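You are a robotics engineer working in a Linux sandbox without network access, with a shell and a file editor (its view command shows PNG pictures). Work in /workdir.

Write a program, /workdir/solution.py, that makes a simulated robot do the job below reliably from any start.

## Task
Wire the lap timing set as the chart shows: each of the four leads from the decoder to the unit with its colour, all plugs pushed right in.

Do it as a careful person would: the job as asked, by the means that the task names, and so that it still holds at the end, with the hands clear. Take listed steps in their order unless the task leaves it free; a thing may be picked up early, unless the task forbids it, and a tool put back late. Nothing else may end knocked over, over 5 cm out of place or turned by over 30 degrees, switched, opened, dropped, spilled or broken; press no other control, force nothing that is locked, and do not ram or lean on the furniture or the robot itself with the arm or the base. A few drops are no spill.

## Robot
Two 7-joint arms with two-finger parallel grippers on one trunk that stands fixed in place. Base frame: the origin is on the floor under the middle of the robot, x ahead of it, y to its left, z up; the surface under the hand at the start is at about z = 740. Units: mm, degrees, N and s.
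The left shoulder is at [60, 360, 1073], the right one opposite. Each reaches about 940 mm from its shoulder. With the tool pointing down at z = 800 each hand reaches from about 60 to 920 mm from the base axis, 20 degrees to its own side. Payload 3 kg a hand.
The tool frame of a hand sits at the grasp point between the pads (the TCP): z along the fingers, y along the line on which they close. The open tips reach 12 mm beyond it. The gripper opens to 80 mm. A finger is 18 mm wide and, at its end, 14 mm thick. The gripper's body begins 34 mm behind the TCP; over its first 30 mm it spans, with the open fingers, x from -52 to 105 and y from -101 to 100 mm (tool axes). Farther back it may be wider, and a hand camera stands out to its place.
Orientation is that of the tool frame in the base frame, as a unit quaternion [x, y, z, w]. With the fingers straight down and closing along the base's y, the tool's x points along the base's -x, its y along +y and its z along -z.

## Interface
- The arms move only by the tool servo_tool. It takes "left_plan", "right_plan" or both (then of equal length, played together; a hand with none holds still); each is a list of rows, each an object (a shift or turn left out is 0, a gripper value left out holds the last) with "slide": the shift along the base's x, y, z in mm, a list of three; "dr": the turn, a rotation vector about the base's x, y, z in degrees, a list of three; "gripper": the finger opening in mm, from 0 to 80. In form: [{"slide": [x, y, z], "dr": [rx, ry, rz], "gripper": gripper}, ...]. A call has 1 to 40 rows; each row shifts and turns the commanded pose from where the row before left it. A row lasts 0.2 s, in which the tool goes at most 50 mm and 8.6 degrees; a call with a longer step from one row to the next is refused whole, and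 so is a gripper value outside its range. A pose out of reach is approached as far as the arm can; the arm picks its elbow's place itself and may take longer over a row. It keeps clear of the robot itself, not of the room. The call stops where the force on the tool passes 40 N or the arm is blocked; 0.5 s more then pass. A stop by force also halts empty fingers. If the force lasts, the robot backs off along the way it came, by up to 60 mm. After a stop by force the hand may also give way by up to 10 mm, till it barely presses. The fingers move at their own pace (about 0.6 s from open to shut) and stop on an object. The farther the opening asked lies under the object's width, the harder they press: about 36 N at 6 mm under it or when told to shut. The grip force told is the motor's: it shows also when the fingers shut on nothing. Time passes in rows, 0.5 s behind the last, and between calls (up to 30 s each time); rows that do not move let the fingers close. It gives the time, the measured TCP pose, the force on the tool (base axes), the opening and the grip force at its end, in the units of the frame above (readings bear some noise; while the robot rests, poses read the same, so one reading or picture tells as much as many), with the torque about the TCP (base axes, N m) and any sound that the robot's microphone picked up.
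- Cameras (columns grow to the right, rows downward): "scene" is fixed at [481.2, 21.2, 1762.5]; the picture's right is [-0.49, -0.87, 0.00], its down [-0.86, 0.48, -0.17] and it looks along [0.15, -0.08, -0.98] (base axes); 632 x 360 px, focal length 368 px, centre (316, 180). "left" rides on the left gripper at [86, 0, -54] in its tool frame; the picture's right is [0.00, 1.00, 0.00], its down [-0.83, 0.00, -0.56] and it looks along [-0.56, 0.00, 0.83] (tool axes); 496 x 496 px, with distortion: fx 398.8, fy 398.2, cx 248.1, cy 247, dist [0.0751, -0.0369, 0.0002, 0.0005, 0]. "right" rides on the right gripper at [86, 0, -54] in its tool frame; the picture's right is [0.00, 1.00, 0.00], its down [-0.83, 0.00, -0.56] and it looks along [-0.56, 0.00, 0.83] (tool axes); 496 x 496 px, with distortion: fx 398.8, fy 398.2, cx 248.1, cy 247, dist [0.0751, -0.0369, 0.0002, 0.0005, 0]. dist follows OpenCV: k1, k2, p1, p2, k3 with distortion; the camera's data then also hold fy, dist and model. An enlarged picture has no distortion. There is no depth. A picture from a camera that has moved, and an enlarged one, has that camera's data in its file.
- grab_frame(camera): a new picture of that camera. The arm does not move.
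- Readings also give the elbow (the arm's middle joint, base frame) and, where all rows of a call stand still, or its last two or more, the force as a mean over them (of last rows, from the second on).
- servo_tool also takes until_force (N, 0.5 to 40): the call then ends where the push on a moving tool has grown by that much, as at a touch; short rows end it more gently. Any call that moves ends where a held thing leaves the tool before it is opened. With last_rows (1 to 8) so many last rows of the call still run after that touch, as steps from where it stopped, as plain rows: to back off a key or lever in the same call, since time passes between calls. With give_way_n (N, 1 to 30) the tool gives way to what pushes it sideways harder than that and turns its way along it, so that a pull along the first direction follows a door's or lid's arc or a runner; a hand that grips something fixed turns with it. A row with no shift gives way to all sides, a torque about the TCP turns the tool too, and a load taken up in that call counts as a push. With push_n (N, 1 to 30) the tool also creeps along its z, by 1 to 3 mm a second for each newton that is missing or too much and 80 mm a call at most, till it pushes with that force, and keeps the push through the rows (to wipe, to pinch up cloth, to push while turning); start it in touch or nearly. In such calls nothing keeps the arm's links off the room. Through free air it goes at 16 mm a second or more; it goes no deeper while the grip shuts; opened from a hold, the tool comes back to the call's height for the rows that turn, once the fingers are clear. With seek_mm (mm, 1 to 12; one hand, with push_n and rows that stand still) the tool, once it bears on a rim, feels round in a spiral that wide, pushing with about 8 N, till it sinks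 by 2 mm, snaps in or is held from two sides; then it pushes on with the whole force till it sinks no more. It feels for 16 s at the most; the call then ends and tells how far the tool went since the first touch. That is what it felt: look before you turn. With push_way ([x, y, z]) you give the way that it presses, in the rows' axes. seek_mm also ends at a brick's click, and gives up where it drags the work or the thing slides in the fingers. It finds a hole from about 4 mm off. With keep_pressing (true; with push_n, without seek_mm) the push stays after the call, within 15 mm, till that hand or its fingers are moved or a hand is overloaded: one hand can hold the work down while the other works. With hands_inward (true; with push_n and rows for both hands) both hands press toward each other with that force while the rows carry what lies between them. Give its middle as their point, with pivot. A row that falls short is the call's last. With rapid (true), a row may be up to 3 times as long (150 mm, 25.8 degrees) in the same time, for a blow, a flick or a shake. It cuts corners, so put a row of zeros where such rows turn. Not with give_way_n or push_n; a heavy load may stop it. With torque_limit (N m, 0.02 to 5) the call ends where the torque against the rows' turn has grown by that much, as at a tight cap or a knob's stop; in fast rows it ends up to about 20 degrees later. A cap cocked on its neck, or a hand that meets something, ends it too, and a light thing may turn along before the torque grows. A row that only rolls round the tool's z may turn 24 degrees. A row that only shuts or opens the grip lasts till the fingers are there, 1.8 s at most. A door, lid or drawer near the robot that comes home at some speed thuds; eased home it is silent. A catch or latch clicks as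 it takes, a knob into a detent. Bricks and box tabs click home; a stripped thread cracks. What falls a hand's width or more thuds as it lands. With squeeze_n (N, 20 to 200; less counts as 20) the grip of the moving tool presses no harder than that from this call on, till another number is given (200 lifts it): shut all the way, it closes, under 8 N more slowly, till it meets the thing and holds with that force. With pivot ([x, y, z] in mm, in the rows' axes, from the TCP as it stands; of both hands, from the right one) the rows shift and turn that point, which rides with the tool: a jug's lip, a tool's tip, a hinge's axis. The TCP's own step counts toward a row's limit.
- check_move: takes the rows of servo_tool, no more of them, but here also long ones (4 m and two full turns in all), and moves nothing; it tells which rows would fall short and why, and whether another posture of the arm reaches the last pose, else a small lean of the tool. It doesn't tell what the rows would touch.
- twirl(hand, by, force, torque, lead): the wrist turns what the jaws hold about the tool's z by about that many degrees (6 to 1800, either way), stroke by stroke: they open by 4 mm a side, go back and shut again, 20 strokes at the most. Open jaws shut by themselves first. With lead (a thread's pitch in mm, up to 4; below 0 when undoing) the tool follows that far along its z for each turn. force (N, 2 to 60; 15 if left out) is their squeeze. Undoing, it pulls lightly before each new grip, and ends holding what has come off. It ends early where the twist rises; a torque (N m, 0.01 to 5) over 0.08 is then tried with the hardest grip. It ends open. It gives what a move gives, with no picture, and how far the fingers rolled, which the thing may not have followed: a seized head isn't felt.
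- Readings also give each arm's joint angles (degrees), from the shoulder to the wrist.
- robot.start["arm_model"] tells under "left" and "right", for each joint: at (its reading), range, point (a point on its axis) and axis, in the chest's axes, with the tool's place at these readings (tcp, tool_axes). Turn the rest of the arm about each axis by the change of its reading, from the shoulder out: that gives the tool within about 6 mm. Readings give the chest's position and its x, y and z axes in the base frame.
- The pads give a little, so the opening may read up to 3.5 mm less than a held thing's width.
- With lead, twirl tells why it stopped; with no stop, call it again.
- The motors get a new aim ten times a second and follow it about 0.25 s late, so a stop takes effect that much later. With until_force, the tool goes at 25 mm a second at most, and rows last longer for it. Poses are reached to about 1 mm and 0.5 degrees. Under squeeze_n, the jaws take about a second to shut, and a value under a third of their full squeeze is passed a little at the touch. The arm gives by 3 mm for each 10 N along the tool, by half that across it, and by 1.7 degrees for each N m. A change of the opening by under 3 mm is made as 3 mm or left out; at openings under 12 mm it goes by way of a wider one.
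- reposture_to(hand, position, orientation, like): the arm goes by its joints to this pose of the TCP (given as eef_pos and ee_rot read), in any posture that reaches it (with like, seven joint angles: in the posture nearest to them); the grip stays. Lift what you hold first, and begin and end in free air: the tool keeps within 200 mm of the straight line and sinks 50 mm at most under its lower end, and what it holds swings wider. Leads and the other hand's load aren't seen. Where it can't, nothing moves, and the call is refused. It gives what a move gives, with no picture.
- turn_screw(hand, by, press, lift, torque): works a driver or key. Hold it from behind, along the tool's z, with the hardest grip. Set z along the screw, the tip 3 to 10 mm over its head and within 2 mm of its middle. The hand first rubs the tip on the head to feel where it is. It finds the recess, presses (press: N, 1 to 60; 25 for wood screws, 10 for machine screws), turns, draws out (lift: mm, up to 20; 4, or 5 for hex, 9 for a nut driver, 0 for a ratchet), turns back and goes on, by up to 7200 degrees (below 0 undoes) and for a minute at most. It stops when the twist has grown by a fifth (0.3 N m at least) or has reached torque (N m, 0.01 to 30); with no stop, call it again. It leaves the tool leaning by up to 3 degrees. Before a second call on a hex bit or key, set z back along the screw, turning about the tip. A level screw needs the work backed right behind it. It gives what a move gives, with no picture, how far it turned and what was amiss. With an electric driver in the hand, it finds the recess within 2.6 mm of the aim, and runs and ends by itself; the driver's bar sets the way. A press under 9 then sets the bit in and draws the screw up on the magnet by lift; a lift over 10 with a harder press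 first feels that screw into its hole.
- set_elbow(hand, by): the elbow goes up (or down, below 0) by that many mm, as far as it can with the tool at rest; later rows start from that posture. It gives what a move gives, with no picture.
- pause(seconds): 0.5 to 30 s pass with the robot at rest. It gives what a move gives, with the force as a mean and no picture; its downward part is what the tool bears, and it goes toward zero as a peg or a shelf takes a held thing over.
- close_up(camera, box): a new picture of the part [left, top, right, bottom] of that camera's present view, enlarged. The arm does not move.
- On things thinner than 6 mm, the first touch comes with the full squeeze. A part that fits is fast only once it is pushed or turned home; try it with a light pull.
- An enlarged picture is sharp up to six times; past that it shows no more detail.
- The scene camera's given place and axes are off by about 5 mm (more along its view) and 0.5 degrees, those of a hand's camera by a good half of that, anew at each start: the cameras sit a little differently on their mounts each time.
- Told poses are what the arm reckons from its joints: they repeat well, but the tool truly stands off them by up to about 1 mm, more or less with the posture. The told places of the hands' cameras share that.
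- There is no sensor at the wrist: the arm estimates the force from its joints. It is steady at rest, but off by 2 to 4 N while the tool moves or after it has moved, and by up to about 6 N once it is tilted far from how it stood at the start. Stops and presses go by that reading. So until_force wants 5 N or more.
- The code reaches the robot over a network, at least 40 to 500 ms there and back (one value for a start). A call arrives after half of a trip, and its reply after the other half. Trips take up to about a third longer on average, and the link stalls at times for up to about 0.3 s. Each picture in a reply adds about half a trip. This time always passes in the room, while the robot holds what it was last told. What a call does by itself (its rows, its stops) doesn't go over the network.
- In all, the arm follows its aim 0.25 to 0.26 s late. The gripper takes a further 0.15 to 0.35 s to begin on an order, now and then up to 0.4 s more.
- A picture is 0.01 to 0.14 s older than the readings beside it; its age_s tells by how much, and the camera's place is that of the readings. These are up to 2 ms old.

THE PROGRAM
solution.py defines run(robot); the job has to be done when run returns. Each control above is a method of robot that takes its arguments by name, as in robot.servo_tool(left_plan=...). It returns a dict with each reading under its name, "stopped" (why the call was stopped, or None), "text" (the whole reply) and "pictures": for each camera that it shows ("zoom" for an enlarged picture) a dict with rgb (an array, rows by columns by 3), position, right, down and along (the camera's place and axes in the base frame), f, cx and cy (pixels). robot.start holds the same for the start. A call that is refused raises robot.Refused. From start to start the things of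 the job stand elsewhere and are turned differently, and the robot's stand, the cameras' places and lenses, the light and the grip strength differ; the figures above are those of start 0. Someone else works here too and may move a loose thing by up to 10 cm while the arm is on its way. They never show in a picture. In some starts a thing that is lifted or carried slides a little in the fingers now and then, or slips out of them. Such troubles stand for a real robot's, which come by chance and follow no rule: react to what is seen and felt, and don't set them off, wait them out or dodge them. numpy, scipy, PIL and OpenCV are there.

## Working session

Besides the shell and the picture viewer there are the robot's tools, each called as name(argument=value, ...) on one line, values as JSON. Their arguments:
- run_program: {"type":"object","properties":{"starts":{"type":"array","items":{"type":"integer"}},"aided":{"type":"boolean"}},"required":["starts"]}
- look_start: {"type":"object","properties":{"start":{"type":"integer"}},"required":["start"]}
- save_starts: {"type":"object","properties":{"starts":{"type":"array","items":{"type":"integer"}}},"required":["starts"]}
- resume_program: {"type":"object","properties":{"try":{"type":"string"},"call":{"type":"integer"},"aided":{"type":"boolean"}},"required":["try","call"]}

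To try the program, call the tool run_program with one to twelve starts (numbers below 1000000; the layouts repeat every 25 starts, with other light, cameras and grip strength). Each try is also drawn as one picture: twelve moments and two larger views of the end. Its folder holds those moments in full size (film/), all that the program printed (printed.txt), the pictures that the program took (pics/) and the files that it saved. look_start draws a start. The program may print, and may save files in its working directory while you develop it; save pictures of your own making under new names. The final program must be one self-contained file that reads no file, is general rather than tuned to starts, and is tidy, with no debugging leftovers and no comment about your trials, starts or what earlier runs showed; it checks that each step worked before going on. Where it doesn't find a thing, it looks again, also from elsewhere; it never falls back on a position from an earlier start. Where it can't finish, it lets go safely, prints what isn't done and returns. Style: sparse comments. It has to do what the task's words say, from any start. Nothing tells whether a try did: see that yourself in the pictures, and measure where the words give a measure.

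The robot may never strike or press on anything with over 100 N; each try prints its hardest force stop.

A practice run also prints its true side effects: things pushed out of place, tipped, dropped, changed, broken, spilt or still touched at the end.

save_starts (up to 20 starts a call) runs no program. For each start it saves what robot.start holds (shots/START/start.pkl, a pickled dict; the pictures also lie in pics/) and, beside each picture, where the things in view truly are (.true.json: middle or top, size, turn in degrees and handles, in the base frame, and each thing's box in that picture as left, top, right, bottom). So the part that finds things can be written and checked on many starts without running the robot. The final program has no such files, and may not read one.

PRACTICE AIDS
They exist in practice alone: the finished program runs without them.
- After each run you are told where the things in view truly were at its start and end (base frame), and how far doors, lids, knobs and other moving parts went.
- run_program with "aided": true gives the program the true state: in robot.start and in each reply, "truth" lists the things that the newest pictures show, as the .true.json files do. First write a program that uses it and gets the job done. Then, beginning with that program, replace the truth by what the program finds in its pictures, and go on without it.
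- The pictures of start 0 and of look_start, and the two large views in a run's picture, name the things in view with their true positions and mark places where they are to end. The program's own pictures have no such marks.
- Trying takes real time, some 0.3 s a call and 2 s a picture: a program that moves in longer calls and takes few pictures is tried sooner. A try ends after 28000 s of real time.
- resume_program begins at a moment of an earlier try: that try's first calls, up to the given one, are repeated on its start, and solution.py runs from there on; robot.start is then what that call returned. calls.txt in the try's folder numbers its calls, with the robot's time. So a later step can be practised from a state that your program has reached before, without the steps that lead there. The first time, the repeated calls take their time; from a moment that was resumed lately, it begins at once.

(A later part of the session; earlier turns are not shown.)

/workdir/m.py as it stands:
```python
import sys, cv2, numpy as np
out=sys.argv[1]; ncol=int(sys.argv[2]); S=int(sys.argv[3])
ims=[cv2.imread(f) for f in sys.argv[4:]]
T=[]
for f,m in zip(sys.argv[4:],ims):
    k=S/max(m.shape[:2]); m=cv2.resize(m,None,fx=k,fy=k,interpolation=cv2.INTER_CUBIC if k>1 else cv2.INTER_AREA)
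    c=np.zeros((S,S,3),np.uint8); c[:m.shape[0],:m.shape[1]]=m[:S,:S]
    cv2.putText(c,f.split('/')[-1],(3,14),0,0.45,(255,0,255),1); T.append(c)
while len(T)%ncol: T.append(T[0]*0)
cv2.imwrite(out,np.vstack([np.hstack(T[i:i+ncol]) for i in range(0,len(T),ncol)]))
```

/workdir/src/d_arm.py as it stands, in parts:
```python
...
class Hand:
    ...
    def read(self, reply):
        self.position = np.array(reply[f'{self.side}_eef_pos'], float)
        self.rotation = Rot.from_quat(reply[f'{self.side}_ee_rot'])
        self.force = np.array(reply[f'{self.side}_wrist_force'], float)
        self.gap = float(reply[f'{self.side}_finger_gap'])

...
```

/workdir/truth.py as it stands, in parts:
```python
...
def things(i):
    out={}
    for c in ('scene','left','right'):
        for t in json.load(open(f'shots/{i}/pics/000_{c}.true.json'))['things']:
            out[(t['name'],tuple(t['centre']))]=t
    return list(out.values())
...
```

```bash
cd /workdir; cat src/c_near.py src/d_arm.py exp1.py; cat dev.py
```

```text
@dataclass
class Socket:
    colour: str
    point: np.ndarray
    yaw: float
    on_decoder: bool
    seated: bool = False

    def __post_init__(self):
        self.inward, self.left = heading(self.yaw), heading(self.yaw + 90)

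    def __str__(self):
        return f"{self.colour} socket of the {'decoder' if self.on_decoder else 'unit'}"


def fit_socket(view, socket, reach=7.0):
    """The middle of the socket's dark mouth, and how clearly it showed."""
    across, high = HOLE[socket.colour]
    if socket.colour in ROUND:
        angle = np.linspace(0, 2 * np.pi, 32, endpoint=False)
        normals = np.c_[np.cos(angle), np.sin(angle)]
        rim = normals * across
    else:
        run = np.linspace(-0.8, 0.8, 10)
        rim = np.vstack([np.c_[run * across, np.full(10, s * high)] for s in (1, -1)]
                        + [np.c_[np.full(10, s * across), run * high] for s in (1, -1)])
        normals = np.repeat([[0, 1], [0, -1], [1, 0], [-1, 0]], 10, axis=0)
    plane = np.array([socket.left, UP])
    bright = cv2.GaussianBlur(np.log(view.rgb.mean(2) + 15), (0, 0), 1.2)

    def best(around, span, step, width):
        shifts = around + np.mgrid[-span:span + 0.01:step, -span:span + 0.01:step].reshape(2, -1).T
        outer, inner = (view.sample(bright, socket.point + (shifts[:, None] + rim + k * width * normals) @ plane)
                        for k in (1, -1))
        score = np.tanh(3 * (outer - inner)).mean(1)
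        top = score > score.max() - 0.03
        top &= np.linalg.norm(shifts - shifts[score.argmax()], axis=1) < 1
        return shifts[top].mean(0), score.max()

    shift, _ = best(np.zeros(2), reach, 0.2, 0.45)
    shift, score = best(shift, 0.6, 0.05, 0.4)
    return socket.point + shift @ plane, score


def fit_held(view, colour, middle, rotation, frame):
    """Refits a held plug from its expected pose; frame is level, with x along the plug."""
    def place(x):
        return middle + frame.apply(x[:3] * [2, 1, 1]), Rot.from_rotvec(frame.apply([0, -2 * x[3], 0]), True) * rotation

    x, misfit = fit_outline(view, colour, place, np.zeros(4), [BODY_SHAPE], (1.5, 0.6, 0.25, 0.1),
                            prior=lambda x: [0.1 * x[0], 0.25 * x[3]])
    return (*place(x), misfit, x * [2, 1, 1, 2])


# ---------------------------------------------------------------- moving

ROW_S = 0.2
FAST, SLOW = 230.0, 90.0
SIDES = {'left': 1, 'right': -1}


class Hand:
    """One arm with its camera. Keeps the commanded pose, from which the rows count."""

    def __init__(self, robot, side):
        self.robot, self.side, self.sign = robot, side, SIDES[side]
        self.read(robot.start)
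        self.aim = (self.position, self.rotation)
        self.tcp_in_camera, self.roll, self.gains = TCP_IN_CAMERA, np.eye(3), np.ones(3)

    def read(self, reply):
        self.position = np.array(reply[f'{self.side}_eef_pos'], float)
        self.rotation = Rot.from_quat(reply[f'{self.side}_ee_rot'])
        self.force = np.array(reply[f'{self.side}_wrist_force'], float)
        self.gap = float(reply[f'{self.side}_finger_gap'])

    def rows(self, path, grip=None):
        """Rows through the path's (position, rotation, speed) points."""
        rows, (position, rotation) = [], self.aim
        for goal, goal_rotation, speed in path:
            shift, turn = goal - position, (goal_rotation * rotation.inv()).as_rotvec(degrees=True)
            count = int(max(1, np.ceil(np.linalg.norm(shift) / (speed * ROW_S)), np.ceil(np.linalg.norm(turn) / 8.4)))
            rows += [{'slide': (shift / count).tolist(), 'dr': (turn / count).tolist()} for _ in range(count)]
            position, rotation = goal, goal_rotation
        if grip is not None:
            rows = rows or [{}]
            rows[0]['gripper'] = float(grip)
        return rows

    def played(self, rows, reply):
        self.read(reply)
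        position, rotation = self.aim
        for row in rows:
            position = position + row.get('slide', 0.0)
            rotation = Rot.from_rotvec(row.get('dr', [0, 0, 0]), degrees=True) * rotation
        stop = reply['stopped'] or ''
        if "row's line" in stop:
            way = position - self.aim[0]
            self.aim = (self.aim[0] + way * ((self.position - self.aim[0]) @ way) / max(way @ way, 1e-6), self.aim[1])
        elif stop:
            self.aim = (self.position, self.rotation)
        else:
            self.aim = (position, rotation)

    def view(self, picture):
        axes = np.array([picture['right'], picture['down'], picture['along']], float)
        return View(picture, self.position - self.tcp_in_camera @ axes, self.roll @ axes, self.gains)

    def picture(self, box=None):
        if box is None:
            return self.robot.grab_frame(camera=self.side)['pictures'][self.side]
        return self.robot.close_up(camera=self.side, box=[int(b) for b in box])['pictures']['zoom']


def extra(r):
    return [l[:110] for l in r['text'].split('\n') if not l.startswith(('left_', 'right_', 'chest', 'time', 'left joints', 'right joints', 'stops so'))]

class Exp:
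    def __init__(s, robot):
        s.robot = robot
        s.hands = {k: Hand(robot, k) for k in SIDES}
    def play(s, plans, **kw):
        n = max(len(r) for r in plans.values())
        for i in range(0, n, 40):
            part = {h: (r + [{}] * n)[:n][i:i + 40] for h, r in plans.items()}
            reply = s.robot.servo_tool(**{h.side + '_plan': r for h, r in part.items()}, **kw)
            for h in s.hands.values():
                h.played(part[h], reply) if h in part else h.read(reply)
        h = next(iter(plans))
        print('  t%.1f' % reply['time'], h.side[0], h.position, 'err', np.round(h.position - h.aim[0], 1), 'F', h.force, 'g', h.gap, reply[h.side + '_gripper_force'], extra(reply))
        return reply
    def go(s, h, path, grip=None, **kw):
        return s.play({h: h.rows(path, grip)}, **kw)
    def survey(s):
        s.play({h: h.rows([(np.r_[h.aim[0][:2], max(h.aim[0][2], 900)], h.aim[1], FAST), (np.array([540, s.yc + 170 * h.sign, 1090.]), hand_pose(0, -12), FAST)], 80) for h in s.hands.values()})
        views = [h.view(h.picture()) for h in s.hands.values()]
        plugs = []
        for v, h in zip(views, s.hands.values()):
            grid = bench_grid((380, s.yc - 15 if h.sign > 0 else s.yc - 450), (s.face - 3, s.yc + 450 if h.sign > 0 else s.yc + 15), 750)
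            for c in HUES:
                plugs += [p for p in find_plugs(v, c, grid, v.shows(grid)) if (p.middle[1] - s.yc) * h.sign > 0 and p.middle[0] < 745]
        print('plugs', [(p.colour[0], *np.round(p.middle[:2]).astype(int).tolist(), int(p.yaw), round(float(p.misfit), 2)) for p in plugs])
        return plugs
    def setup(s):
        s.play({h: h.rows([(np.array([560, 170. * h.sign, 960]), hand_pose(0, 10), FAST)]) for h in s.hands.values()})
        labels = []
        for h in s.hands.values():
            p = h.picture()
            h.gains = white_gains(p)
            h.tcp_in_camera, h.roll, sc = fit_mount([s.robot.start['pictures'][h.side], p], h.gap)
            print('mount', h.side, h.tcp_in_camera, sc, h.gains)
            labels += find_labels(h.view(p))
        print(labels)
        s.sockets = []
        for c, p in labels:
            if p[0] < 800 and not any(np.linalg.norm(p[:2] - k.point[:2]) < 15 for k in s.sockets):
                s.sockets.append(Socket(c, np.r_[p[:2], TABLE + SOCKET_Z], 0, False))
        s.yc = np.mean([k.point[1] for k in s.sockets]); s.face = np.mean([k.point[0] for k in s.sockets])
    def seat(s, h, plug, k, tilt, back):
        o = [x for x in s.hands.values() if x is not h][0]
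        a = heading(plug.yaw)
        s.play({h: h.rows([(np.r_[(plug.middle + 0 * a)[:2], 885], hand_pose(plug.yaw, -5), FAST)], 28), o: o.rows([(np.array([470, 400. * o.sign, 1090]), hand_pose(0, 0), FAST)])})
        v = h.view(h.picture())
        plug = fit_lying(v, plug.colour, plug.middle, [plug.yaw], (0., 90.)); print(plug)
        a = heading(plug.yaw); R = hand_pose(plug.yaw, tilt)
        g = plug.middle + a * (13 - back); g[2] = 755
        s.go(h, [(g + 70 * UP - 15 * a, R, FAST), (g + 20 * UP, R, 130), (g + 8 * UP, R, 60)])
        s.go(h, [(g - 6 * UP, R, 25)], until_force=6)
        zt = h.position[2]; print('touch', zt)
        s.go(h, [(np.r_[g[:2], zt + 1], R, 25)])
        s.go(h, [], grip=0)
        rel = h.rotation.inv().apply(plug.middle - h.position); relR = h.rotation.inv() * turned(plug.yaw)
        rel[1] = 0
        R = hand_pose(k.yaw, tilt)
        def tcp(front, dz):
            return k.point - k.inward * (front + 13) + dz * UP - R.apply(rel)
        pre = tcp(TIP[k.colour] + 20, -14)
        s.go(h, [(np.r_[h.aim[0][:2] - [10, 0], 825], h.aim[1], SLOW), (np.r_[pre[:2] - [15, 0], 825], R, 150), (pre, R, SLOW)])
        v = h.view(h.picture([158, 310, 338, 490]))
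        m, rot, mis, x = fit_held(v, k.colour, h.position + h.rotation.apply(rel), h.rotation * relR, turned(k.yaw))
        sp, sc = fit_socket(v, k)
        print('held', x, mis, 'socket', sp, sp - k.point, sc, 'pose', h.position.tolist(), h.rotation.as_quat().tolist(), 'rel', rel.tolist())
        tip = m + rot.apply([13 + TIP[k.colour], 0, 0])
        p0 = h.position + sp - tip
        s.go(h, [(p0 - 6 * k.inward, R, 60)])
        print('contact expected at', p0, 'home at', p0[0] + TIP[k.colour])
        for d in np.arange(-2, TIP[k.colour] + 9, 1.5):
            r = s.go(h, [(p0 + d * k.inward, R, 60)])
            if 'snap' in r['text'] or 'click' in r['text'] or r['stopped'] or h.force[0] < -32: break
        if 'heard' not in r['text']:
            s.go(h, [(p0 - 3 * k.inward, R, 60)])
            r = s.play({h: [{}] * 3}, push_n=25, seek_mm=5, push_way=k.inward.tolist())
        s.go(h, [(h.position, h.aim[1], 60)], grip=25)
        s.go(h, [(h.aim[0] + [-12, 0, 30], R, SLOW), (h.aim[0] + [-50, 0, 90], R, 150)])
        k.seated = True

def run(robot):
    np.set_printoptions(precision=1, suppress=True, linewidth=200)
    e = Exp(robot); e.setup()
    for c, lead_left in (('yellow', False), ('blue', False), ('red', True), ('green', True)):
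        for left in (lead_left, not lead_left):
            P = [p for p in e.survey() if p.colour == c]
            K = sorted([k for k in e.sockets if k.colour == c], key=lambda k: k.point[1])
            k = K[int(left)]; p = sorted(P, key=lambda p: p.middle[1])[-int(left)]
            if p.middle[0] + 100 * abs(np.sin(np.radians(p.yaw))) - 6 > 760:
                print('cannot', p); continue
            h = e.hands['left' if k.point[1] + p.middle[1] > 0 else 'right']
            tall = c in ('yellow', 'blue') and abs(k.point[1] - e.yc) > 100
            print('==', c, k.point, h.side, tall)
            e.seat(h, p, k, *((30, 23.5) if tall else (22, 16)))
    e.survey()
import pickle,time,sys,json,glob
exec(''.join(open(f).read() for f in sorted(glob.glob('/workdir/src/[a-y]_*.py'))))
np.set_printoptions(precision=1,suppress=True,linewidth=200)
def start_view(i,h):
    s=pickle.load(open(f'/workdir/shots/{i}/start.pkl','rb'))
    p=s['pictures'][h]; m,roll,sc=fit_mount([p],s[h+'_finger_gap'])
    A=np.array([p['right'],p['down'],p['along']]); pos=np.array(s[h+'_eef_pos'])-m@A
    return View(p,pos,roll@A,white_gains(p))
def raw_view(f,gains=None):
    if f.endswith('.pkl'):
        P=pickle.load(open(f,'rb'))['pictures']; p=P['zoom'] if 'zoom' in P else list(P.values())[0]
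    else:
        p=json.load(open(f.replace('.png','.json'))); p['rgb']=cv2.imread(f)[...,::-1].copy()
    return View(p,p['position'],[p['right'],p['down'],p['along']],white_gains(p) if gains is None else gains)
def overlay(v,colour,middle,rot,r=36,S=300,shapes=None,chan=False):
    c=v.project(middle); k=v.focal[0]/((middle-v.position)@v.axes[2]); z=S/(2*r*k)
    M=np.array([[z,0,S/2-z*c[0]],[0,z,S/2-z*c[1]]])
    src=np.clip(v.rgb,0,255).astype(np.uint8) if not chan else cv2.cvtColor((np.clip(v.colour[colour],0,1)*255).astype(np.uint8),cv2.COLOR_GRAY2RGB)
    im=cv2.warpAffine(src,M,(S,S),flags=cv2.INTER_CUBIC)
    for sh in shapes or [BODY_SHAPE,BOOT_SHAPE]:
        q=v.project(middle+rot.apply(sh))*z+M[:,2]
        cv2.polylines(im,[(cv2.convexHull(q.astype(np.float32))*16).astype(np.int32)],True,(255,0,255),1,cv2.LINE_AA,4)
    return im
def sheet(ims,n,f='/workdir/v/a.png'):
    ims=list(ims)
    while len(ims)%n: ims.append(ims[0]*0)
    cv2.imwrite(f,np.vstack([np.hstack(ims[i:i+n]) for i in range(0,len(ims),n)])[...,::-1])
```

```bash
cd /workdir; P=runs/008_start15/pics; python m.py v/a.png 3 496 $P/016_zoom.png $P/048_zoom.png $P/083_zoom.png $P/109_zoom.png $P/146_zoom.png $P/181_zoom.png; python m.py v/b.png 3 496 $P/037_left.png $P/072_left.png $P/098_left.png $P/101_left.png $P/135_left.png $P/139_left.png; cat runs/008_start15/calls.txt | sed -n 74,100p | cut -c1-200
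```

```text
74 80.5 s servo_tool
75 81.3 s servo_tool
76 82.2 s servo_tool
77 83.0 s servo_tool
78 92.4 s servo_tool
79 93.6 s servo_tool
80 95.1 s servo_tool
81 97.9 s servo_tool
82 98.0 s grab_frame
83 98.1 s grab_frame
84 101.7 s servo_tool
85 101.8 s grab_frame
86 104.0 s servo_tool
87 105.3 s servo_tool
88 106.1 s servo_tool
89 107.2 s servo_tool
90 111.3 s servo_tool
91 111.4 s close_up
92 112.6 s servo_tool
93 113.3 s servo_tool
94 114.1 s servo_tool
95 114.9 s servo_tool
96 115.6 s servo_tool
97 116.4 s servo_tool
98 117.2 s servo_tool
99 117.9 s servo_tool
100 118.7 s servo_tool
```

View /workdir/v/a.png

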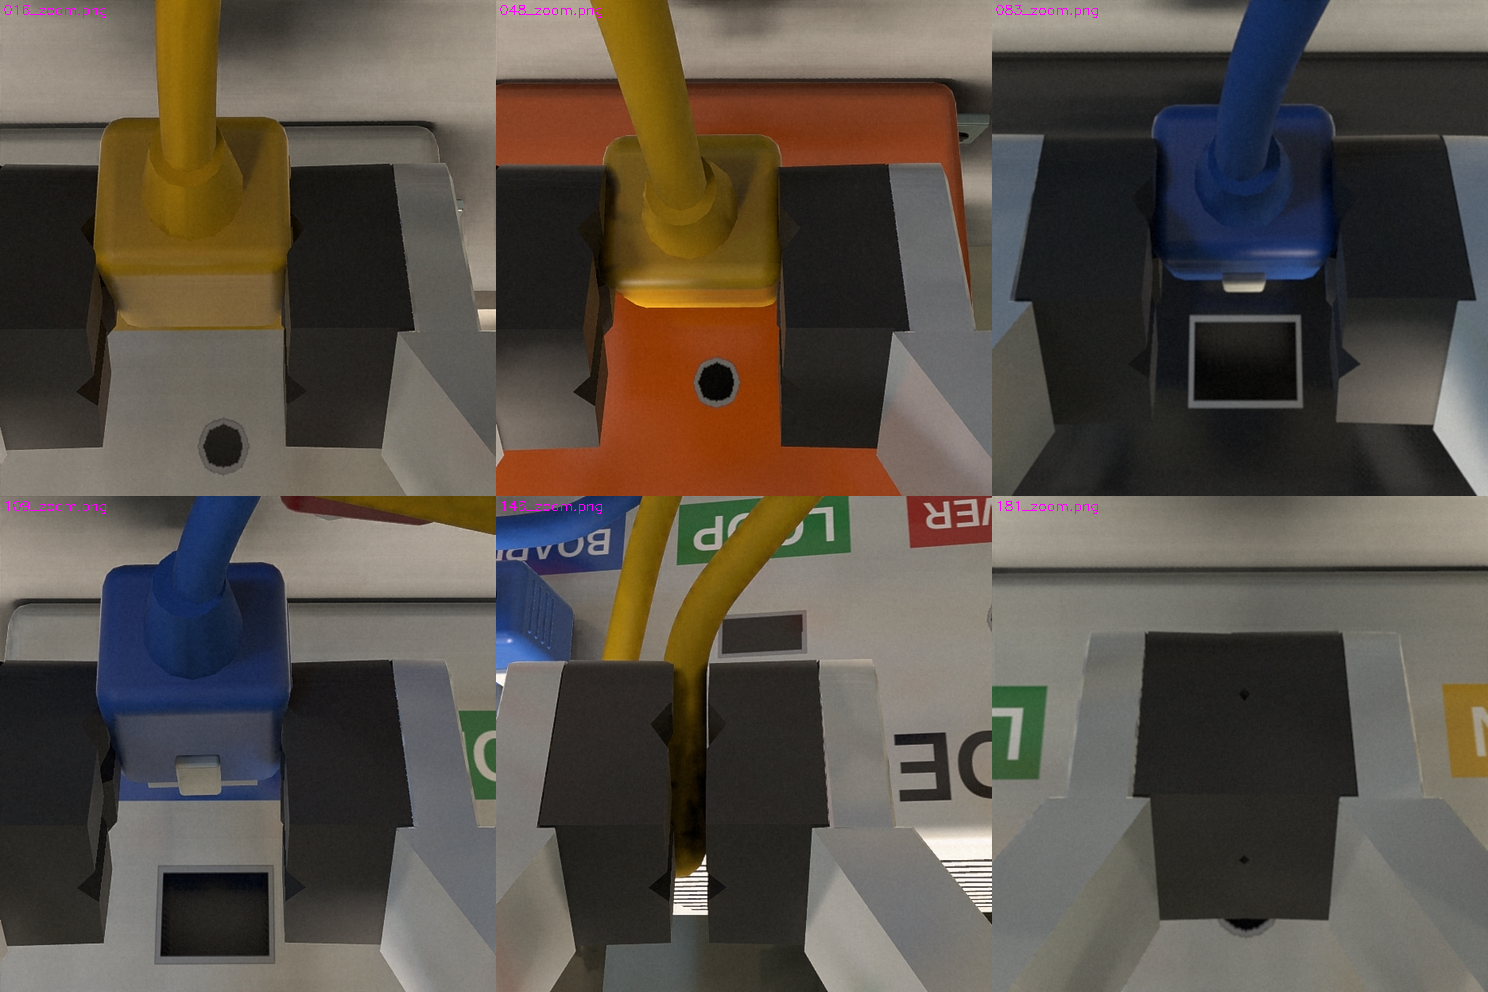

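View /workdir/v/b.png

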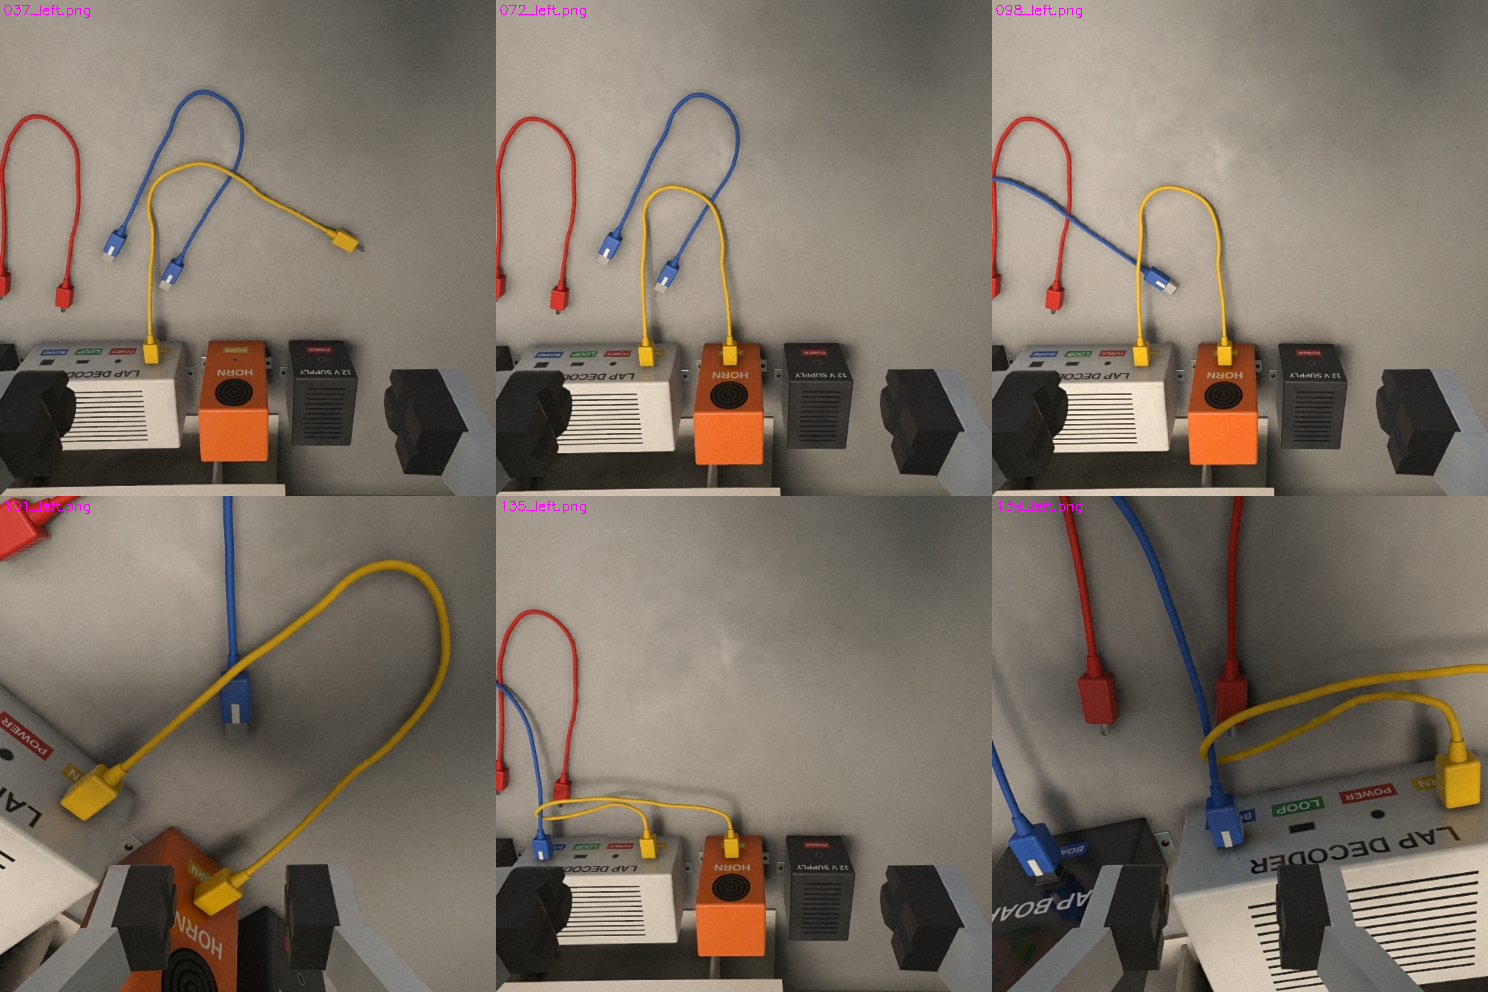

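```bash
cd /workdir; grep -n "since the first" runs/008_start15/printed.txt; grep -n "^held" runs/008_start15/printed.txt; cat runs/008_start15/pics/083_zoom.json; cat shots/15/pics/*left*.true.json | python -m json.tool | head -150
```

```text
85:  t92.4 r [ 747.8 -169.8  787.4] err [0. 0. 0.] F [-2.9  0.3  1.2] g 15.5 25.7 ['the right tool went since the first touch: [6.0, 0.7, 4.8]', 'stopped in row 3 (right hand): it sank and bears again, or is held from two sides; the commanded pose is now t']
119:  t132.9 l [752.2 -65.3 792.3] err [0. 0. 0.] F [-2.8  0.5  0. ] g 15.2 25.6 ['the left tool went since the first touch: [11.1, 0.5, 5.0]', 'stopped in row 3 (left hand): it sank and bears again, or is held from two sides; the commanded pose is now th']
16:held [0.1 0.2 0.4 0. ] 0.07654669338769354 socket [764.9  55.  779.8] [ 0.   1.  -0.2] 0.9918253 pose [713.6, 53.5, 775.2] [0.0010001940564722596, 0.9811903693992867, 0.0010001940564722596, 0.19303745289914612] rel [0.14352220806157517, 0.0, 9.977650985992481]
45:held [ 0.  -0.1  0.1  0.6] 0.09284999173637119 socket [764.5 149.8 779.7] [ 0.   1.1 -0.3] 0.99982905 pose [704.6, 148.9, 774.8] [0.0009996212153254905, 0.9656340940044237, -0.0009996212153254905, 0.2599015159846275] rel [-5.46012209021077, 0.0, 13.934713827841382]
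76:held [-19.5   0.1   4.3   1.2] 0.25305814964710177 socket [ 764.1 -170.   779.7] [ 0.   0.2 -0.3] 0.9746825 pose [707.6, -170.4, 775.5] [0.0, 0.9658850665152202, 0.000999881021237288, 0.2589691845004576] rel [-4.26047310971447, 0.0, 13.43759617876501]
99:held [1.2 0.1 1.2 7. ] 0.09099722024270723 socket [763.7 -65.  780. ] [ 0.   0.8 -0. ] 0.99721515 pose [713.1, -65.9, 778.5] [-0.003001148158798122, 0.9813754479269859, 0.001000382719599374, 0.19207348216307982] rel [2.5625138518406754, 0.0, 13.537175270371998]
133:held [109.2 -36.  -39.1 -17.6] 0.13159645347944304 socket [764.  241.9 773.2] [ 0.  -6.8 -6.8] 0.0 pose [687.2, -14.1, 820.5] [0.10999494034911322, 0.973955199091239, -0.0299986200952127, 0.1959909846220563] rel [4.534508287738413, 0.0, 14.667880727850225]
165:held [139.2   1.4 -43.9 -15.5] 0.3072704353137047 socket [765.2   7.9 778.7] [ 0.  -6.  -1.3] 0.43000072 pose [721.0, 14.8, 777.4] [0.002999917503402969, 0.9819729961139052, 0.000999972501134323, 0.18899480271438704] rel [2.2704523178321696, 0.0, 12.02484670958827]
{"position": [606.1, -169.8, 779.3], "right": [-0.0004, 1.0, 0.0008], "down": [0.434, -0.0006, 0.9009], "along": [0.9009, 0.0007, -0.434], "f": 1105.2, "cx": 248.2, "cy": -168.9, "age_s": 0.043}{
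    "time_s": 0.0,
    "things": [
        {
            "name": "red lead",
            "centre": [
                578.0,
                -53.0,
                743.0
            ],
            "corners": [
                [
                    502.0,
                    -53.0,
                    742.0
                ],
                [
                    659.0,
                    -110.0,
                    746.0
                ],
                [
                    677.0,
                    -43.0,
                    746.0
                ],
                [
                    516.0,
                    -14.0,
                    742.0
                ]
            ],
            "top_z": 746.0
        },
        {
            "name": "red plug",
            "centre": [
                697.0,
                -48.0,
                746.0
            ],
            "size": [
                16.0,
                13.0,
                46.0
            ],
            "yaw": -104.0,
            "tilt": 90,
            "foot_top_z": [
                740.0,
                753.0
            ]
        },
        {
            "name": "red plug",
            "centre": [
                680.0,
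                -116.0,
                746.0
            ],
            "size": [
                16.0,
                13.0,
                46.0
            ],
            "yaw": -104.0,
            "tilt": 90,
            "foot_top_z": [
                740.0,
                753.0
            ]
        },
        {
            "name": "yellow lead",
            "centre": [
                505.0,
                259.0,
                743.0
            ],
            "corners": [
                [
                    432.0,
                    243.0,
                    742.0
                ],
                [
                    591.0,
                    211.0,
                    746.0
                ],
                [
                    602.0,
                    280.0,
                    746.0
                ],
                [
                    446.0,
                    296.0,
                    742.0
                ]
            ],
            "top_z": 746.0,
            "box": [
                204,
                -5,
                319,
                140
            ]
        },
        {
            "name": "yellow plug",
            "centre": [
                624.0,
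                277.0,
                746.0
            ],
            "size": [
                16.0,
                13.0,
                50.0
            ],
            "yaw": -99.0,
            "tilt": 90,
            "foot_top_z": [
                740.0,
                753.0
            ],
            "box": [
                266,
                139,
                288,
                188
            ]
        },
        {
            "name": "yellow plug",
            "centre": [
                614.0,
                207.0,
                746.0
            ],
            "size": [
                16.0,
                13.0,
                50.0
            ],
            "yaw": -99.0,
            "tilt": 90,
            "foot_top_z": [
                740.0,
```

```bash
cd /workdir; cat truth.py; cat geo.py | head -40; python - <<'E'
from truth import things
for i in (0,):
    for t in things(i): print(t)
E
```

```text
import json, pickle, numpy as np
def things(i):
    out={}
    for c in ('scene','left','right'):
        for t in json.load(open(f'shots/{i}/pics/000_{c}.true.json'))['things']:
            out[(t['name'],tuple(t['centre']))]=t
    return list(out.values())
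if __name__=='__main__':
  for i in range(25):
    T=things(i)
    d=pickle.load(open(f'shots/{i}/start.pkl','rb'))
    s=f'{i:2d} '
    for col in ('yellow','blue','red','green'):
        s+=col[0].upper()+' '+' '.join('(%d,%d,%d|%d,%d)'%(*t['centre'],t['yaw']+90,t['tilt']) for t in T if t['name']==col+' plug')+' '
    print(s)
    print('     ',[(t['name'],t['centre'],t.get('yaw')) for t in T if 'plug' not in t['name'] and 'lead' not in t['name']], d['left_eef_pos'],d['right_eef_pos'],d['chest position'],d['pictures']['scene']['position'], d['pictures']['left']['f'])
import pickle, numpy as np, cv2, json
def ld(f):
    r=pickle.load(open(f,'rb')); P=r['pictures']; return P['zoom'] if 'zoom' in P else list(P.values())[0]
def ldp(f):
    p=json.load(open(f.replace('.png','.json'))); p={k:(np.array(v,float) if isinstance(v,list) else v) for k,v in p.items()}
    p['rgb']=cv2.imread(f)[...,::-1].copy(); return p
def proj(p,X):
    X=np.asarray(X,float); d=X-p['position']
    z=d@p['along']; x=d@p['right']/z; y=d@p['down']/z
    if 'dist' in p:
        k1,k2,p1,p2,k3=p['dist']; r2=x*x+y*y; r2c=np.minimum(r2,1.2); g=1+k1*r2c+k2*r2c**2
        x,y=x*g+2*p1*x*y+p2*(r2+2*x*x), y*g+p1*(r2+2*y*y)+2*p2*x*y
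    return np.stack([p['f']*x+p['cx'],p.get('fy',p['f'])*y+p['cy']],-1)
def ray(p,uv):
    uv=np.asarray(uv,float).reshape(-1,1,2)
    K=np.array([[p['f'],0,p['cx']],[0,p.get('fy',p['f']),p['cy']],[0,0,1]])
    n=cv2.undistortPoints(uv,K,np.array(p.get('dist',np.zeros(5)),float))[:,0]
    return n[:,:1]*p['right']+n[:,1:]*p['down']+p['along']
def hit(p,uv,ax,val):
    d=ray(p,uv); return p['position']+d*((val-p['position'][ax])/d[:,ax])[:,None]
def rect(p,o,u,v,w,h,s):
    a,b=np.meshgrid(np.arange(int(w*s))/s,np.arange(int(h*s))/s)
    X=np.array(o,float)+a[...,None]*np.array(u)+b[...,None]*np.array(v)
    uv=proj(p,X).astype(np.float32)
    return cv2.remap(p['rgb'],uv[...,0],uv[...,1],cv2.INTER_CUBIC)
{'name': 'red lead', 'centre': [557.0, -21.0, 743.0], 'corners': [[483.0, -5.0, 742.0], [625.0, -93.0, 746.0], [656.0, -30.0, 746.0], [503.0, 30.0, 742.0]], 'top_z': 746.0, 'box': [437, -7, 489, 66]}
{'name': 'red plug', 'centre': [674.0, -39.0, 746.0], 'size': [16.0, 13.0, 46.0], 'yaw': -116.0, 'tilt': 90, 'foot_top_z': [740.0, 753.0], 'box': [466, 113, 501, 159]}
{'name': 'red plug', 'centre': [644.0, -102.0, 746.0], 'size': [16.0, 13.0, 46.0], 'yaw': -116.0, 'tilt': 90, 'foot_top_z': [740.0, 753.0], 'box': [397, 62, 443, 123]}
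{'name': 'yellow lead', 'centre': [475.0, 211.0, 744.0], 'corners': [[411.0, 237.0, 742.0], [407.0, 181.0, 742.0], [569.0, 180.0, 747.0], [566.0, 250.0, 746.0]], 'top_z': 747.0}
{'name': 'yellow plug', 'centre': [589.0, 251.0, 746.0], 'size': [16.0, 13.0, 50.0], 'yaw': -88.0, 'tilt': 90, 'foot_top_z': [740.0, 753.0]}
{'name': 'yellow plug', 'centre': [592.0, 181.0, 747.0], 'size': [16.0, 13.0, 50.0], 'yaw': -88.0, 'tilt': 89, 'foot_top_z': [740.0, 754.0]}
{'name': 'blue lead', 'centre': [581.0, 167.0, 743.0], 'corners': [[506.0, 170.0, 742.0], [651.0, 98.0, 746.0], [680.0, 162.0, 746.0], [531.0, 215.0, 742.0]], 'top_z': 746.0}
{'name': 'blue plug', 'centre': [700.0, 152.0, 746.0], 'size': [16.0, 13.0, 49.0], 'yaw': -114.0, 'tilt': 90, 'foot_top_z': [740.0, 753.0]}
{'name': 'blue plug', 'centre': [672.0, 89.0, 746.0], 'size': [16.0, 13.0, 49.0], 'yaw': -114.0, 'tilt': 90, 'foot_top_z': [740.0, 753.0]}
{'name': 'green lead', 'centre': [595.0, -323.0, 743.0], 'corners': [[522.0, -313.0, 742.0], [540.0, -365.0, 742.0], [693.0, -334.0, 746.0], [676.0, -267.0, 746.0]], 'top_z': 746.0, 'box': [41, -6, 205, 158]}
{'name': 'green plug', 'centre': [696.0, -262.0, 746.0], 'size': [16.0, 13.0, 45.0], 'yaw': -76.0, 'tilt': 90, 'foot_top_z': [740.0, 753.0], 'box': [197, 135, 224, 188]}
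{'name': 'green plug', 'centre': [713.0, -329.0, 746.0], 'size': [16.0, 13.0, 45.0], 'yaw': -76.0, 'tilt': 90, 'foot_top_z': [740.0, 753.0], 'box': [117, 155, 148, 205]}
{'name': 'wiring chart', 'centre': [950.0, -5.0, 926.0], 'size': [420.0, 131.0, 372.0], 'yaw': -90.0, 'tilt': 0, 'foot_top_z': [740.0, 1112.0], 'box': [260, 319, 503, 502]}
```

```bash
cd /workdir; cat > plot25.py <<'E'
from truth import things
import numpy as np, cv2
COL={'red':(0,0,220),'yellow':(0,190,230),'green':(0,170,0),'blue':(220,80,0)}
OFF={'red':(20,255),'yellow':(60,155),'green':(-270,-20),'blue':(-165,-60)}
ims=[]
s=0.4
for i in range(25):
    T=things(i)
    yc=[t for t in T if t['name']=='wiring chart'][0]['centre'][1]+5
    im=np.full((int(480*s),int(950*s),3),255,np.uint8)
    f=lambda x,y:(int((475-(y-yc))*s),int((800-x)*s))
    cv2.line(im,f(764,yc-330),f(764,yc+310),(0,0,0),1)
    cv2.line(im,f(335,yc-470),f(335,yc+470),(180,180,180),1)
    for c,(a,b) in OFF.items():
        depth=150 if b-a<150 else 105
        P=[f(764,yc+a)]+[f(728-depth*np.sin(t)**0.6,yc+(a+b)/2-(b-a)/2*np.cos(t)) for t in np.linspace(0,np.pi-1e-6,20)]+[f(764,yc+b)]
        cv2.polylines(im,[np.array(P)],False,tuple(int(0.35*v+0.65*255) for v in COL[c]),1,cv2.LINE_AA)
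    for c in COL:
        P=[t for t in T if t['name']==c+' plug']
        pts=[]
        for t in P:
            a=np.radians(t['yaw']+90); d=np.array([np.cos(a),np.sin(a)]); m=np.array(t['centre'][:2])
            cv2.line(im,f(*(m+22*d)),f(*(m-16*d)),COL[c],5,cv2.LINE_AA)
            pts+= [m,m-190*d]
        if len(P)==2:
            cv2.polylines(im,[np.array([f(*p) for p in (pts[0],pts[1],(pts[1]+pts[3])/2-25*d,pts[3],pts[2])])],False,COL[c],1,cv2.LINE_AA)
    cv2.putText(im,f'{i} yc={yc:.0f}',(3,14),0,0.45,(0,0,0),1)
    cv2.rectangle(im,(0,0),im.shape[1::-1],(0,0,0),1)
    ims.append(im)
while len(ims)%4: ims.append(ims[0]*0+255)
cv2.imwrite('v/a.png',np.vstack([np.hstack(ims[i:i+4]) for i in range(0,len(ims),4)]))
E
python plot25.py
```

```text
Traceback (most recent call last):
  File "/workdir/plot25.py", line 9, in <module>
    yc=[t for t in T if t['name']=='wiring chart'][0]['centre'][1]+5
       ~~~~~~~~~~~~~~~~~~~~~~~~~~~~~~~~~~~~~~~~~~~^^^
IndexError: list index out of range
```

View /workdir/v/a.png

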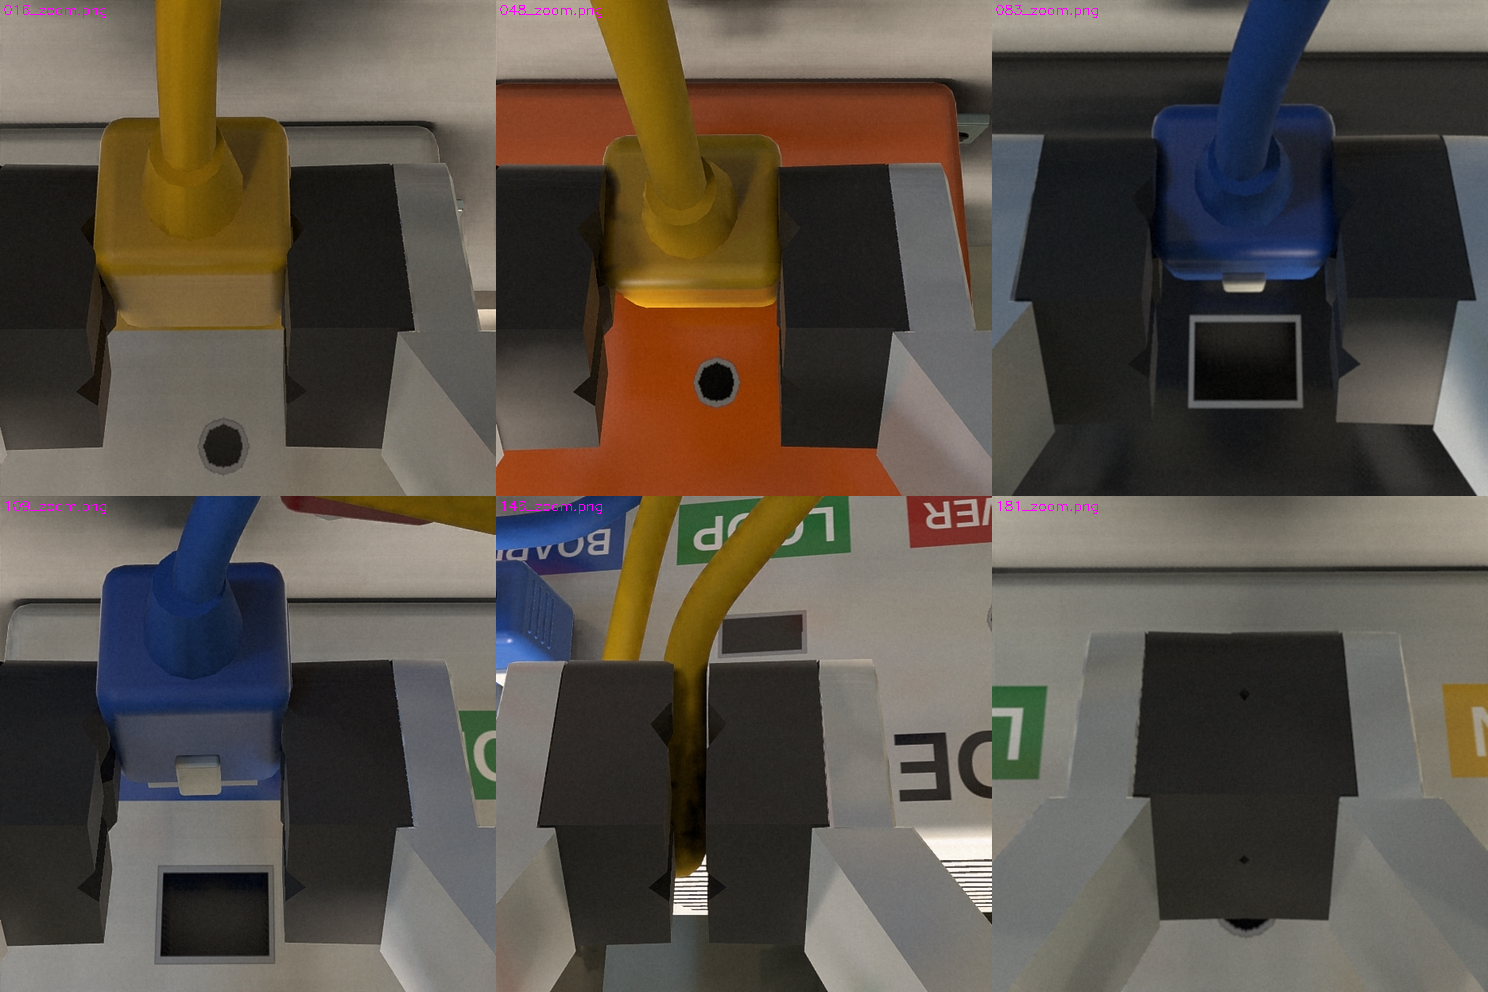

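```bash
cd /workdir; python - <<'E'
from truth import things
for i in range(25):
    print(i,[(t['name'],t['centre']) for t in things(i) if 'plug' not in t['name'] and 'lead' not in t['name']])
E
cat t_see.py
```

```text
0 [('wiring chart', [950.0, -5.0, 926.0])]
1 [('wiring chart', [950.0, -55.0, 926.0])]
2 []
3 []
4 []
5 []
6 [('wiring chart', [955.0, 63.0, 926.0])]
7 []
8 []
9 [('wiring chart', [950.0, -5.0, 926.0])]
10 [('wiring chart', [950.0, 45.0, 926.0])]
11 []
12 []
13 []
14 [('wiring chart', [952.0, -17.0, 926.0])]
15 []
16 []
17 []
18 [('wiring chart', [950.0, -105.0, 926.0])]
19 [('wiring chart', [950.0, -5.0, 926.0])]
20 []
21 []
22 [('wiring chart', [951.0, -45.0, 926.0])]
23 [('wiring chart', [950.0, -5.0, 926.0])]
24 []
import pickle,time,sys
exec(open('src/a_head.py').read()+open('src/b_see.py').read())
import truth
np.set_printoptions(precision=1,suppress=True,linewidth=200)
E=[];L=[]
for i in range(25):
    s=pickle.load(open(f'shots/{i}/start.pkl','rb')); T=truth.things(i); labs=[]
    for h in ('left','right'):
        p=s['pictures'][h]; m,roll,sc=fit_mount([p],s[h+'_finger_gap'])
        A=np.array([p['right'],p['down'],p['along']]); pos=np.array(s[h+'_eef_pos'])-m@A
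        v=View(p,pos,roll@A,white_gains(p))
        lab=find_labels(v); labs+=[(c[0]+h[0],q) for c,q in lab]
        grid=bench_grid((400,-550),(750,550),750); t=time.time()
        for c in HUES:
            for pl in find_plugs(v,c,grid,v.shows(grid)):
                tt=[q for q in T if q['name']==c+' plug']
                cen=pl.middle+heading(pl.yaw)*(TIP[c]-10)/2
                q=min(tt,key=lambda q:np.linalg.norm(cen-q['centre']))
                e=np.r_[(cen-q['centre'])[:2],wrap(pl.yaw-q['yaw']-90),pl.misfit*100]
                if np.abs(e[:2]).max()>4 or abs(e[2])>5: print('   BAD',i,h,c,pl,e,v.project(pl.middle))
                else: E.append(e)
    print(i,round(time.time()-t,2),' '.join('%s(%.0f,%.0f)'%(n,q[0],q[1]) for n,q in sorted(labs,key=lambda l:-l[1][1])))
E=np.array(E); print(len(E),E.mean(0),E.std(0),E.max(0))
```

```bash
cd /workdir; python - <<'E'
s=open('plot25.py').read()
s=s.replace("yc=[t for t in T if t['name']=='wiring chart'][0]['centre'][1]+5","yc=([t['centre'][1]+5 for t in T if t['name']=='wiring chart']+[{2:0}.get(i,0)])[0]")
open('plot25.py','w').write(s)
E
python t_see.py | cut -c1-200; python plot25.py
```

```text
0 0.34 rl(767,248) yl(766,148) yl(767,52) rl(767,12) gl(767,-28) br(766,-66) br(765,-171) gr(766,-276)
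1 0.32 rl(764,200) yl(764,100) yl(763,6) rr(764,-35) gr(765,-75) br(765,-115) br(764,-220) gr(765,-325)
2 0.31 rl(766,148) yl(766,-47) br(765,-164) br(765,-269) gr(764,-374)
3 0.35 rl(763,249) yl(763,149) yl(763,55) rr(761,15) rl(763,15) gr(762,-24) br(762,-64) br(762,-169) gr(763,-274)
   BAD 4 right green Plug(colour='green', middle=array([ 579.9, -185.6,  746.5]), yaw=np.float64(164.08532991328912), roll=0.0, misfit=np.float64(0.14446601683619797)) [   0.4    0.3 -179.9   14.4] [3
4 0.32 rl(764,300) yl(765,105) br(765,-14) br(765,-119) gr(766,-224)
5 0.4 rl(763,252) yl(763,152) yl(763,58) rl(763,18) rr(766,15) gl(763,-22) gr(765,-25) br(765,-65) br(764,-170) gr(764,-275)
6 0.33 rl(764,201) yl(764,102) yl(765,7) rl(765,-33) rr(766,-36) gr(766,-76) br(765,-116) br(766,-221) gr(765,-326)
7 0.31 rl(762,301) yl(762,201) yr(763,104) rr(764,64) gr(763,24) br(763,-17) br(763,-121) gr(763,-226)
8 0.32 rl(766,251) yl(766,151) yl(766,56) rl(766,16) gr(766,-23) br(766,-63) br(766,-168) gr(767,-273)
9 0.31 rl(766,252) yl(765,152) yl(766,57) rl(766,18) gl(766,-23) br(765,-64) br(765,-170) gr(765,-275)
10 0.35 rl(764,298) yl(765,198) yl(764,103) br(765,-16) br(764,-121)
   BAD 11 left red Plug(colour='red', middle=array([693.8,   9.6, 746.5]), yaw=np.float64(-1.37198089963465), roll=0.0, misfit=np.float64(0.04063663767460204)) [ 4.8  0.6 -1.4  4.1] [  9.3 330.9]
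11 0.22 rl(771,302) yl(771,201) yl(771,106) br(765,-121) gr(765,-226)
   BAD 12 left red Plug(colour='red', middle=array([677.4, -50.7, 746.5]), yaw=np.float64(4.188882232213359), roll=0.0, misfit=np.float64(0.04780701294457895)) [-1.6  4.3 -0.8  4.8] [ 16.2 252.6]
12 0.31 rl(762,253) yl(763,153) yl(763,59) rl(762,20) gl(763,-20) bl(763,-60) br(765,-62) br(766,-167) gr(765,-273)
13 0.31 rl(761,301) yl(762,202) yl(761,108) rl(761,68) rr(766,64) gl(762,28) gr(766,24) br(766,-16) br(766,-121) gr(766,-226)
14 0.35 rl(764,249) yl(764,150) yl(765,54) rl(764,15) gr(764,-24) gl(764,-25) br(765,-64) br(765,-169) gr(765,-274)
15 0.35 rl(765,249) yl(765,149) yr(763,54) yl(765,54) rr(763,14) rl(765,14) gr(763,-26) br(764,-66) br(764,-171) gr(763,-275)
16 0.29 rl(763,349) yl(762,250) yl(762,155) rl(762,115) rr(768,113) gl(762,76) gr(768,73) bl(762,36) br(768,33) br(768,-72) gr(768,-178)
17 0.31 rl(769,251) yl(769,150) yl(769,55) rl(769,15) gr(766,-25) br(766,-65) br(767,-170) gr(768,-276)
18 0.37 rl(763,149) yl(764,49) yr(764,-44) yl(764,-45) rr(765,-84) br(764,-164) br(765,-269) gr(766,-374)
19 0.34 rl(762,250) yl(763,150) yl(763,55) rr(764,12) gr(764,-28) br(764,-68) br(763,-172) gr(763,-277)
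20 0.31 rl(764,248) yl(764,148) yl(764,53) rl(764,13) gr(765,-26) gl(764,-27) br(765,-66) bl(764,-68) br(764,-171) gr(765,-276)
21 0.31 rl(762,251) yl(762,152) yl(762,57) rl(762,17) gr(765,-26) br(764,-66) br(765,-171) gr(765,-275)
22 0.28 rl(764,250) yl(765,150) yl(765,55) rl(765,15) br(766,-169) gr(766,-274)
23 0.31 rl(765,248) yl(764,53) rr(764,18) rl(764,13) gr(765,-22) gl(764,-28) br(765,-63) br(765,-168) gr(765,-273)
   BAD 24 left red Plug(colour='red', middle=array([ 713.6, -140.4,  746.5]), yaw=np.float64(178.9166583116903), roll=0.0, misfit=np.float64(0.15534531748045907)) [ -6.4  -0.4 179.9  15.5] [  2.5 274.
   BAD 24 left blue Plug(colour='blue', middle=array([681.7,  23.2, 746.5]), yaw=np.float64(-38.737802901955206), roll=0.0, misfit=np.float64(0.049576682922015884)) [-5.1  0.2  0.3  5. ] [137.3 252.5]
   BAD 24 left blue Plug(colour='blue', middle=array([639.7, -32.4, 746.5]), yaw=np.float64(-38.522233668905415), roll=0.0, misfit=np.float64(0.047099603471956984)) [-4.2 -0.3 -0.5  4.7] [ 80.1 221.4]
24 0.33 rl(759,149) yl(760,49) yl(760,-45) rl(760,-85) br(765,-166) br(765,-270) gr(765,-375)
198 [-0.5 -0.2  0.   4.4] [1.4 1.2 1.2 1.3] [3.8 3.1 3.4 9.4]
```

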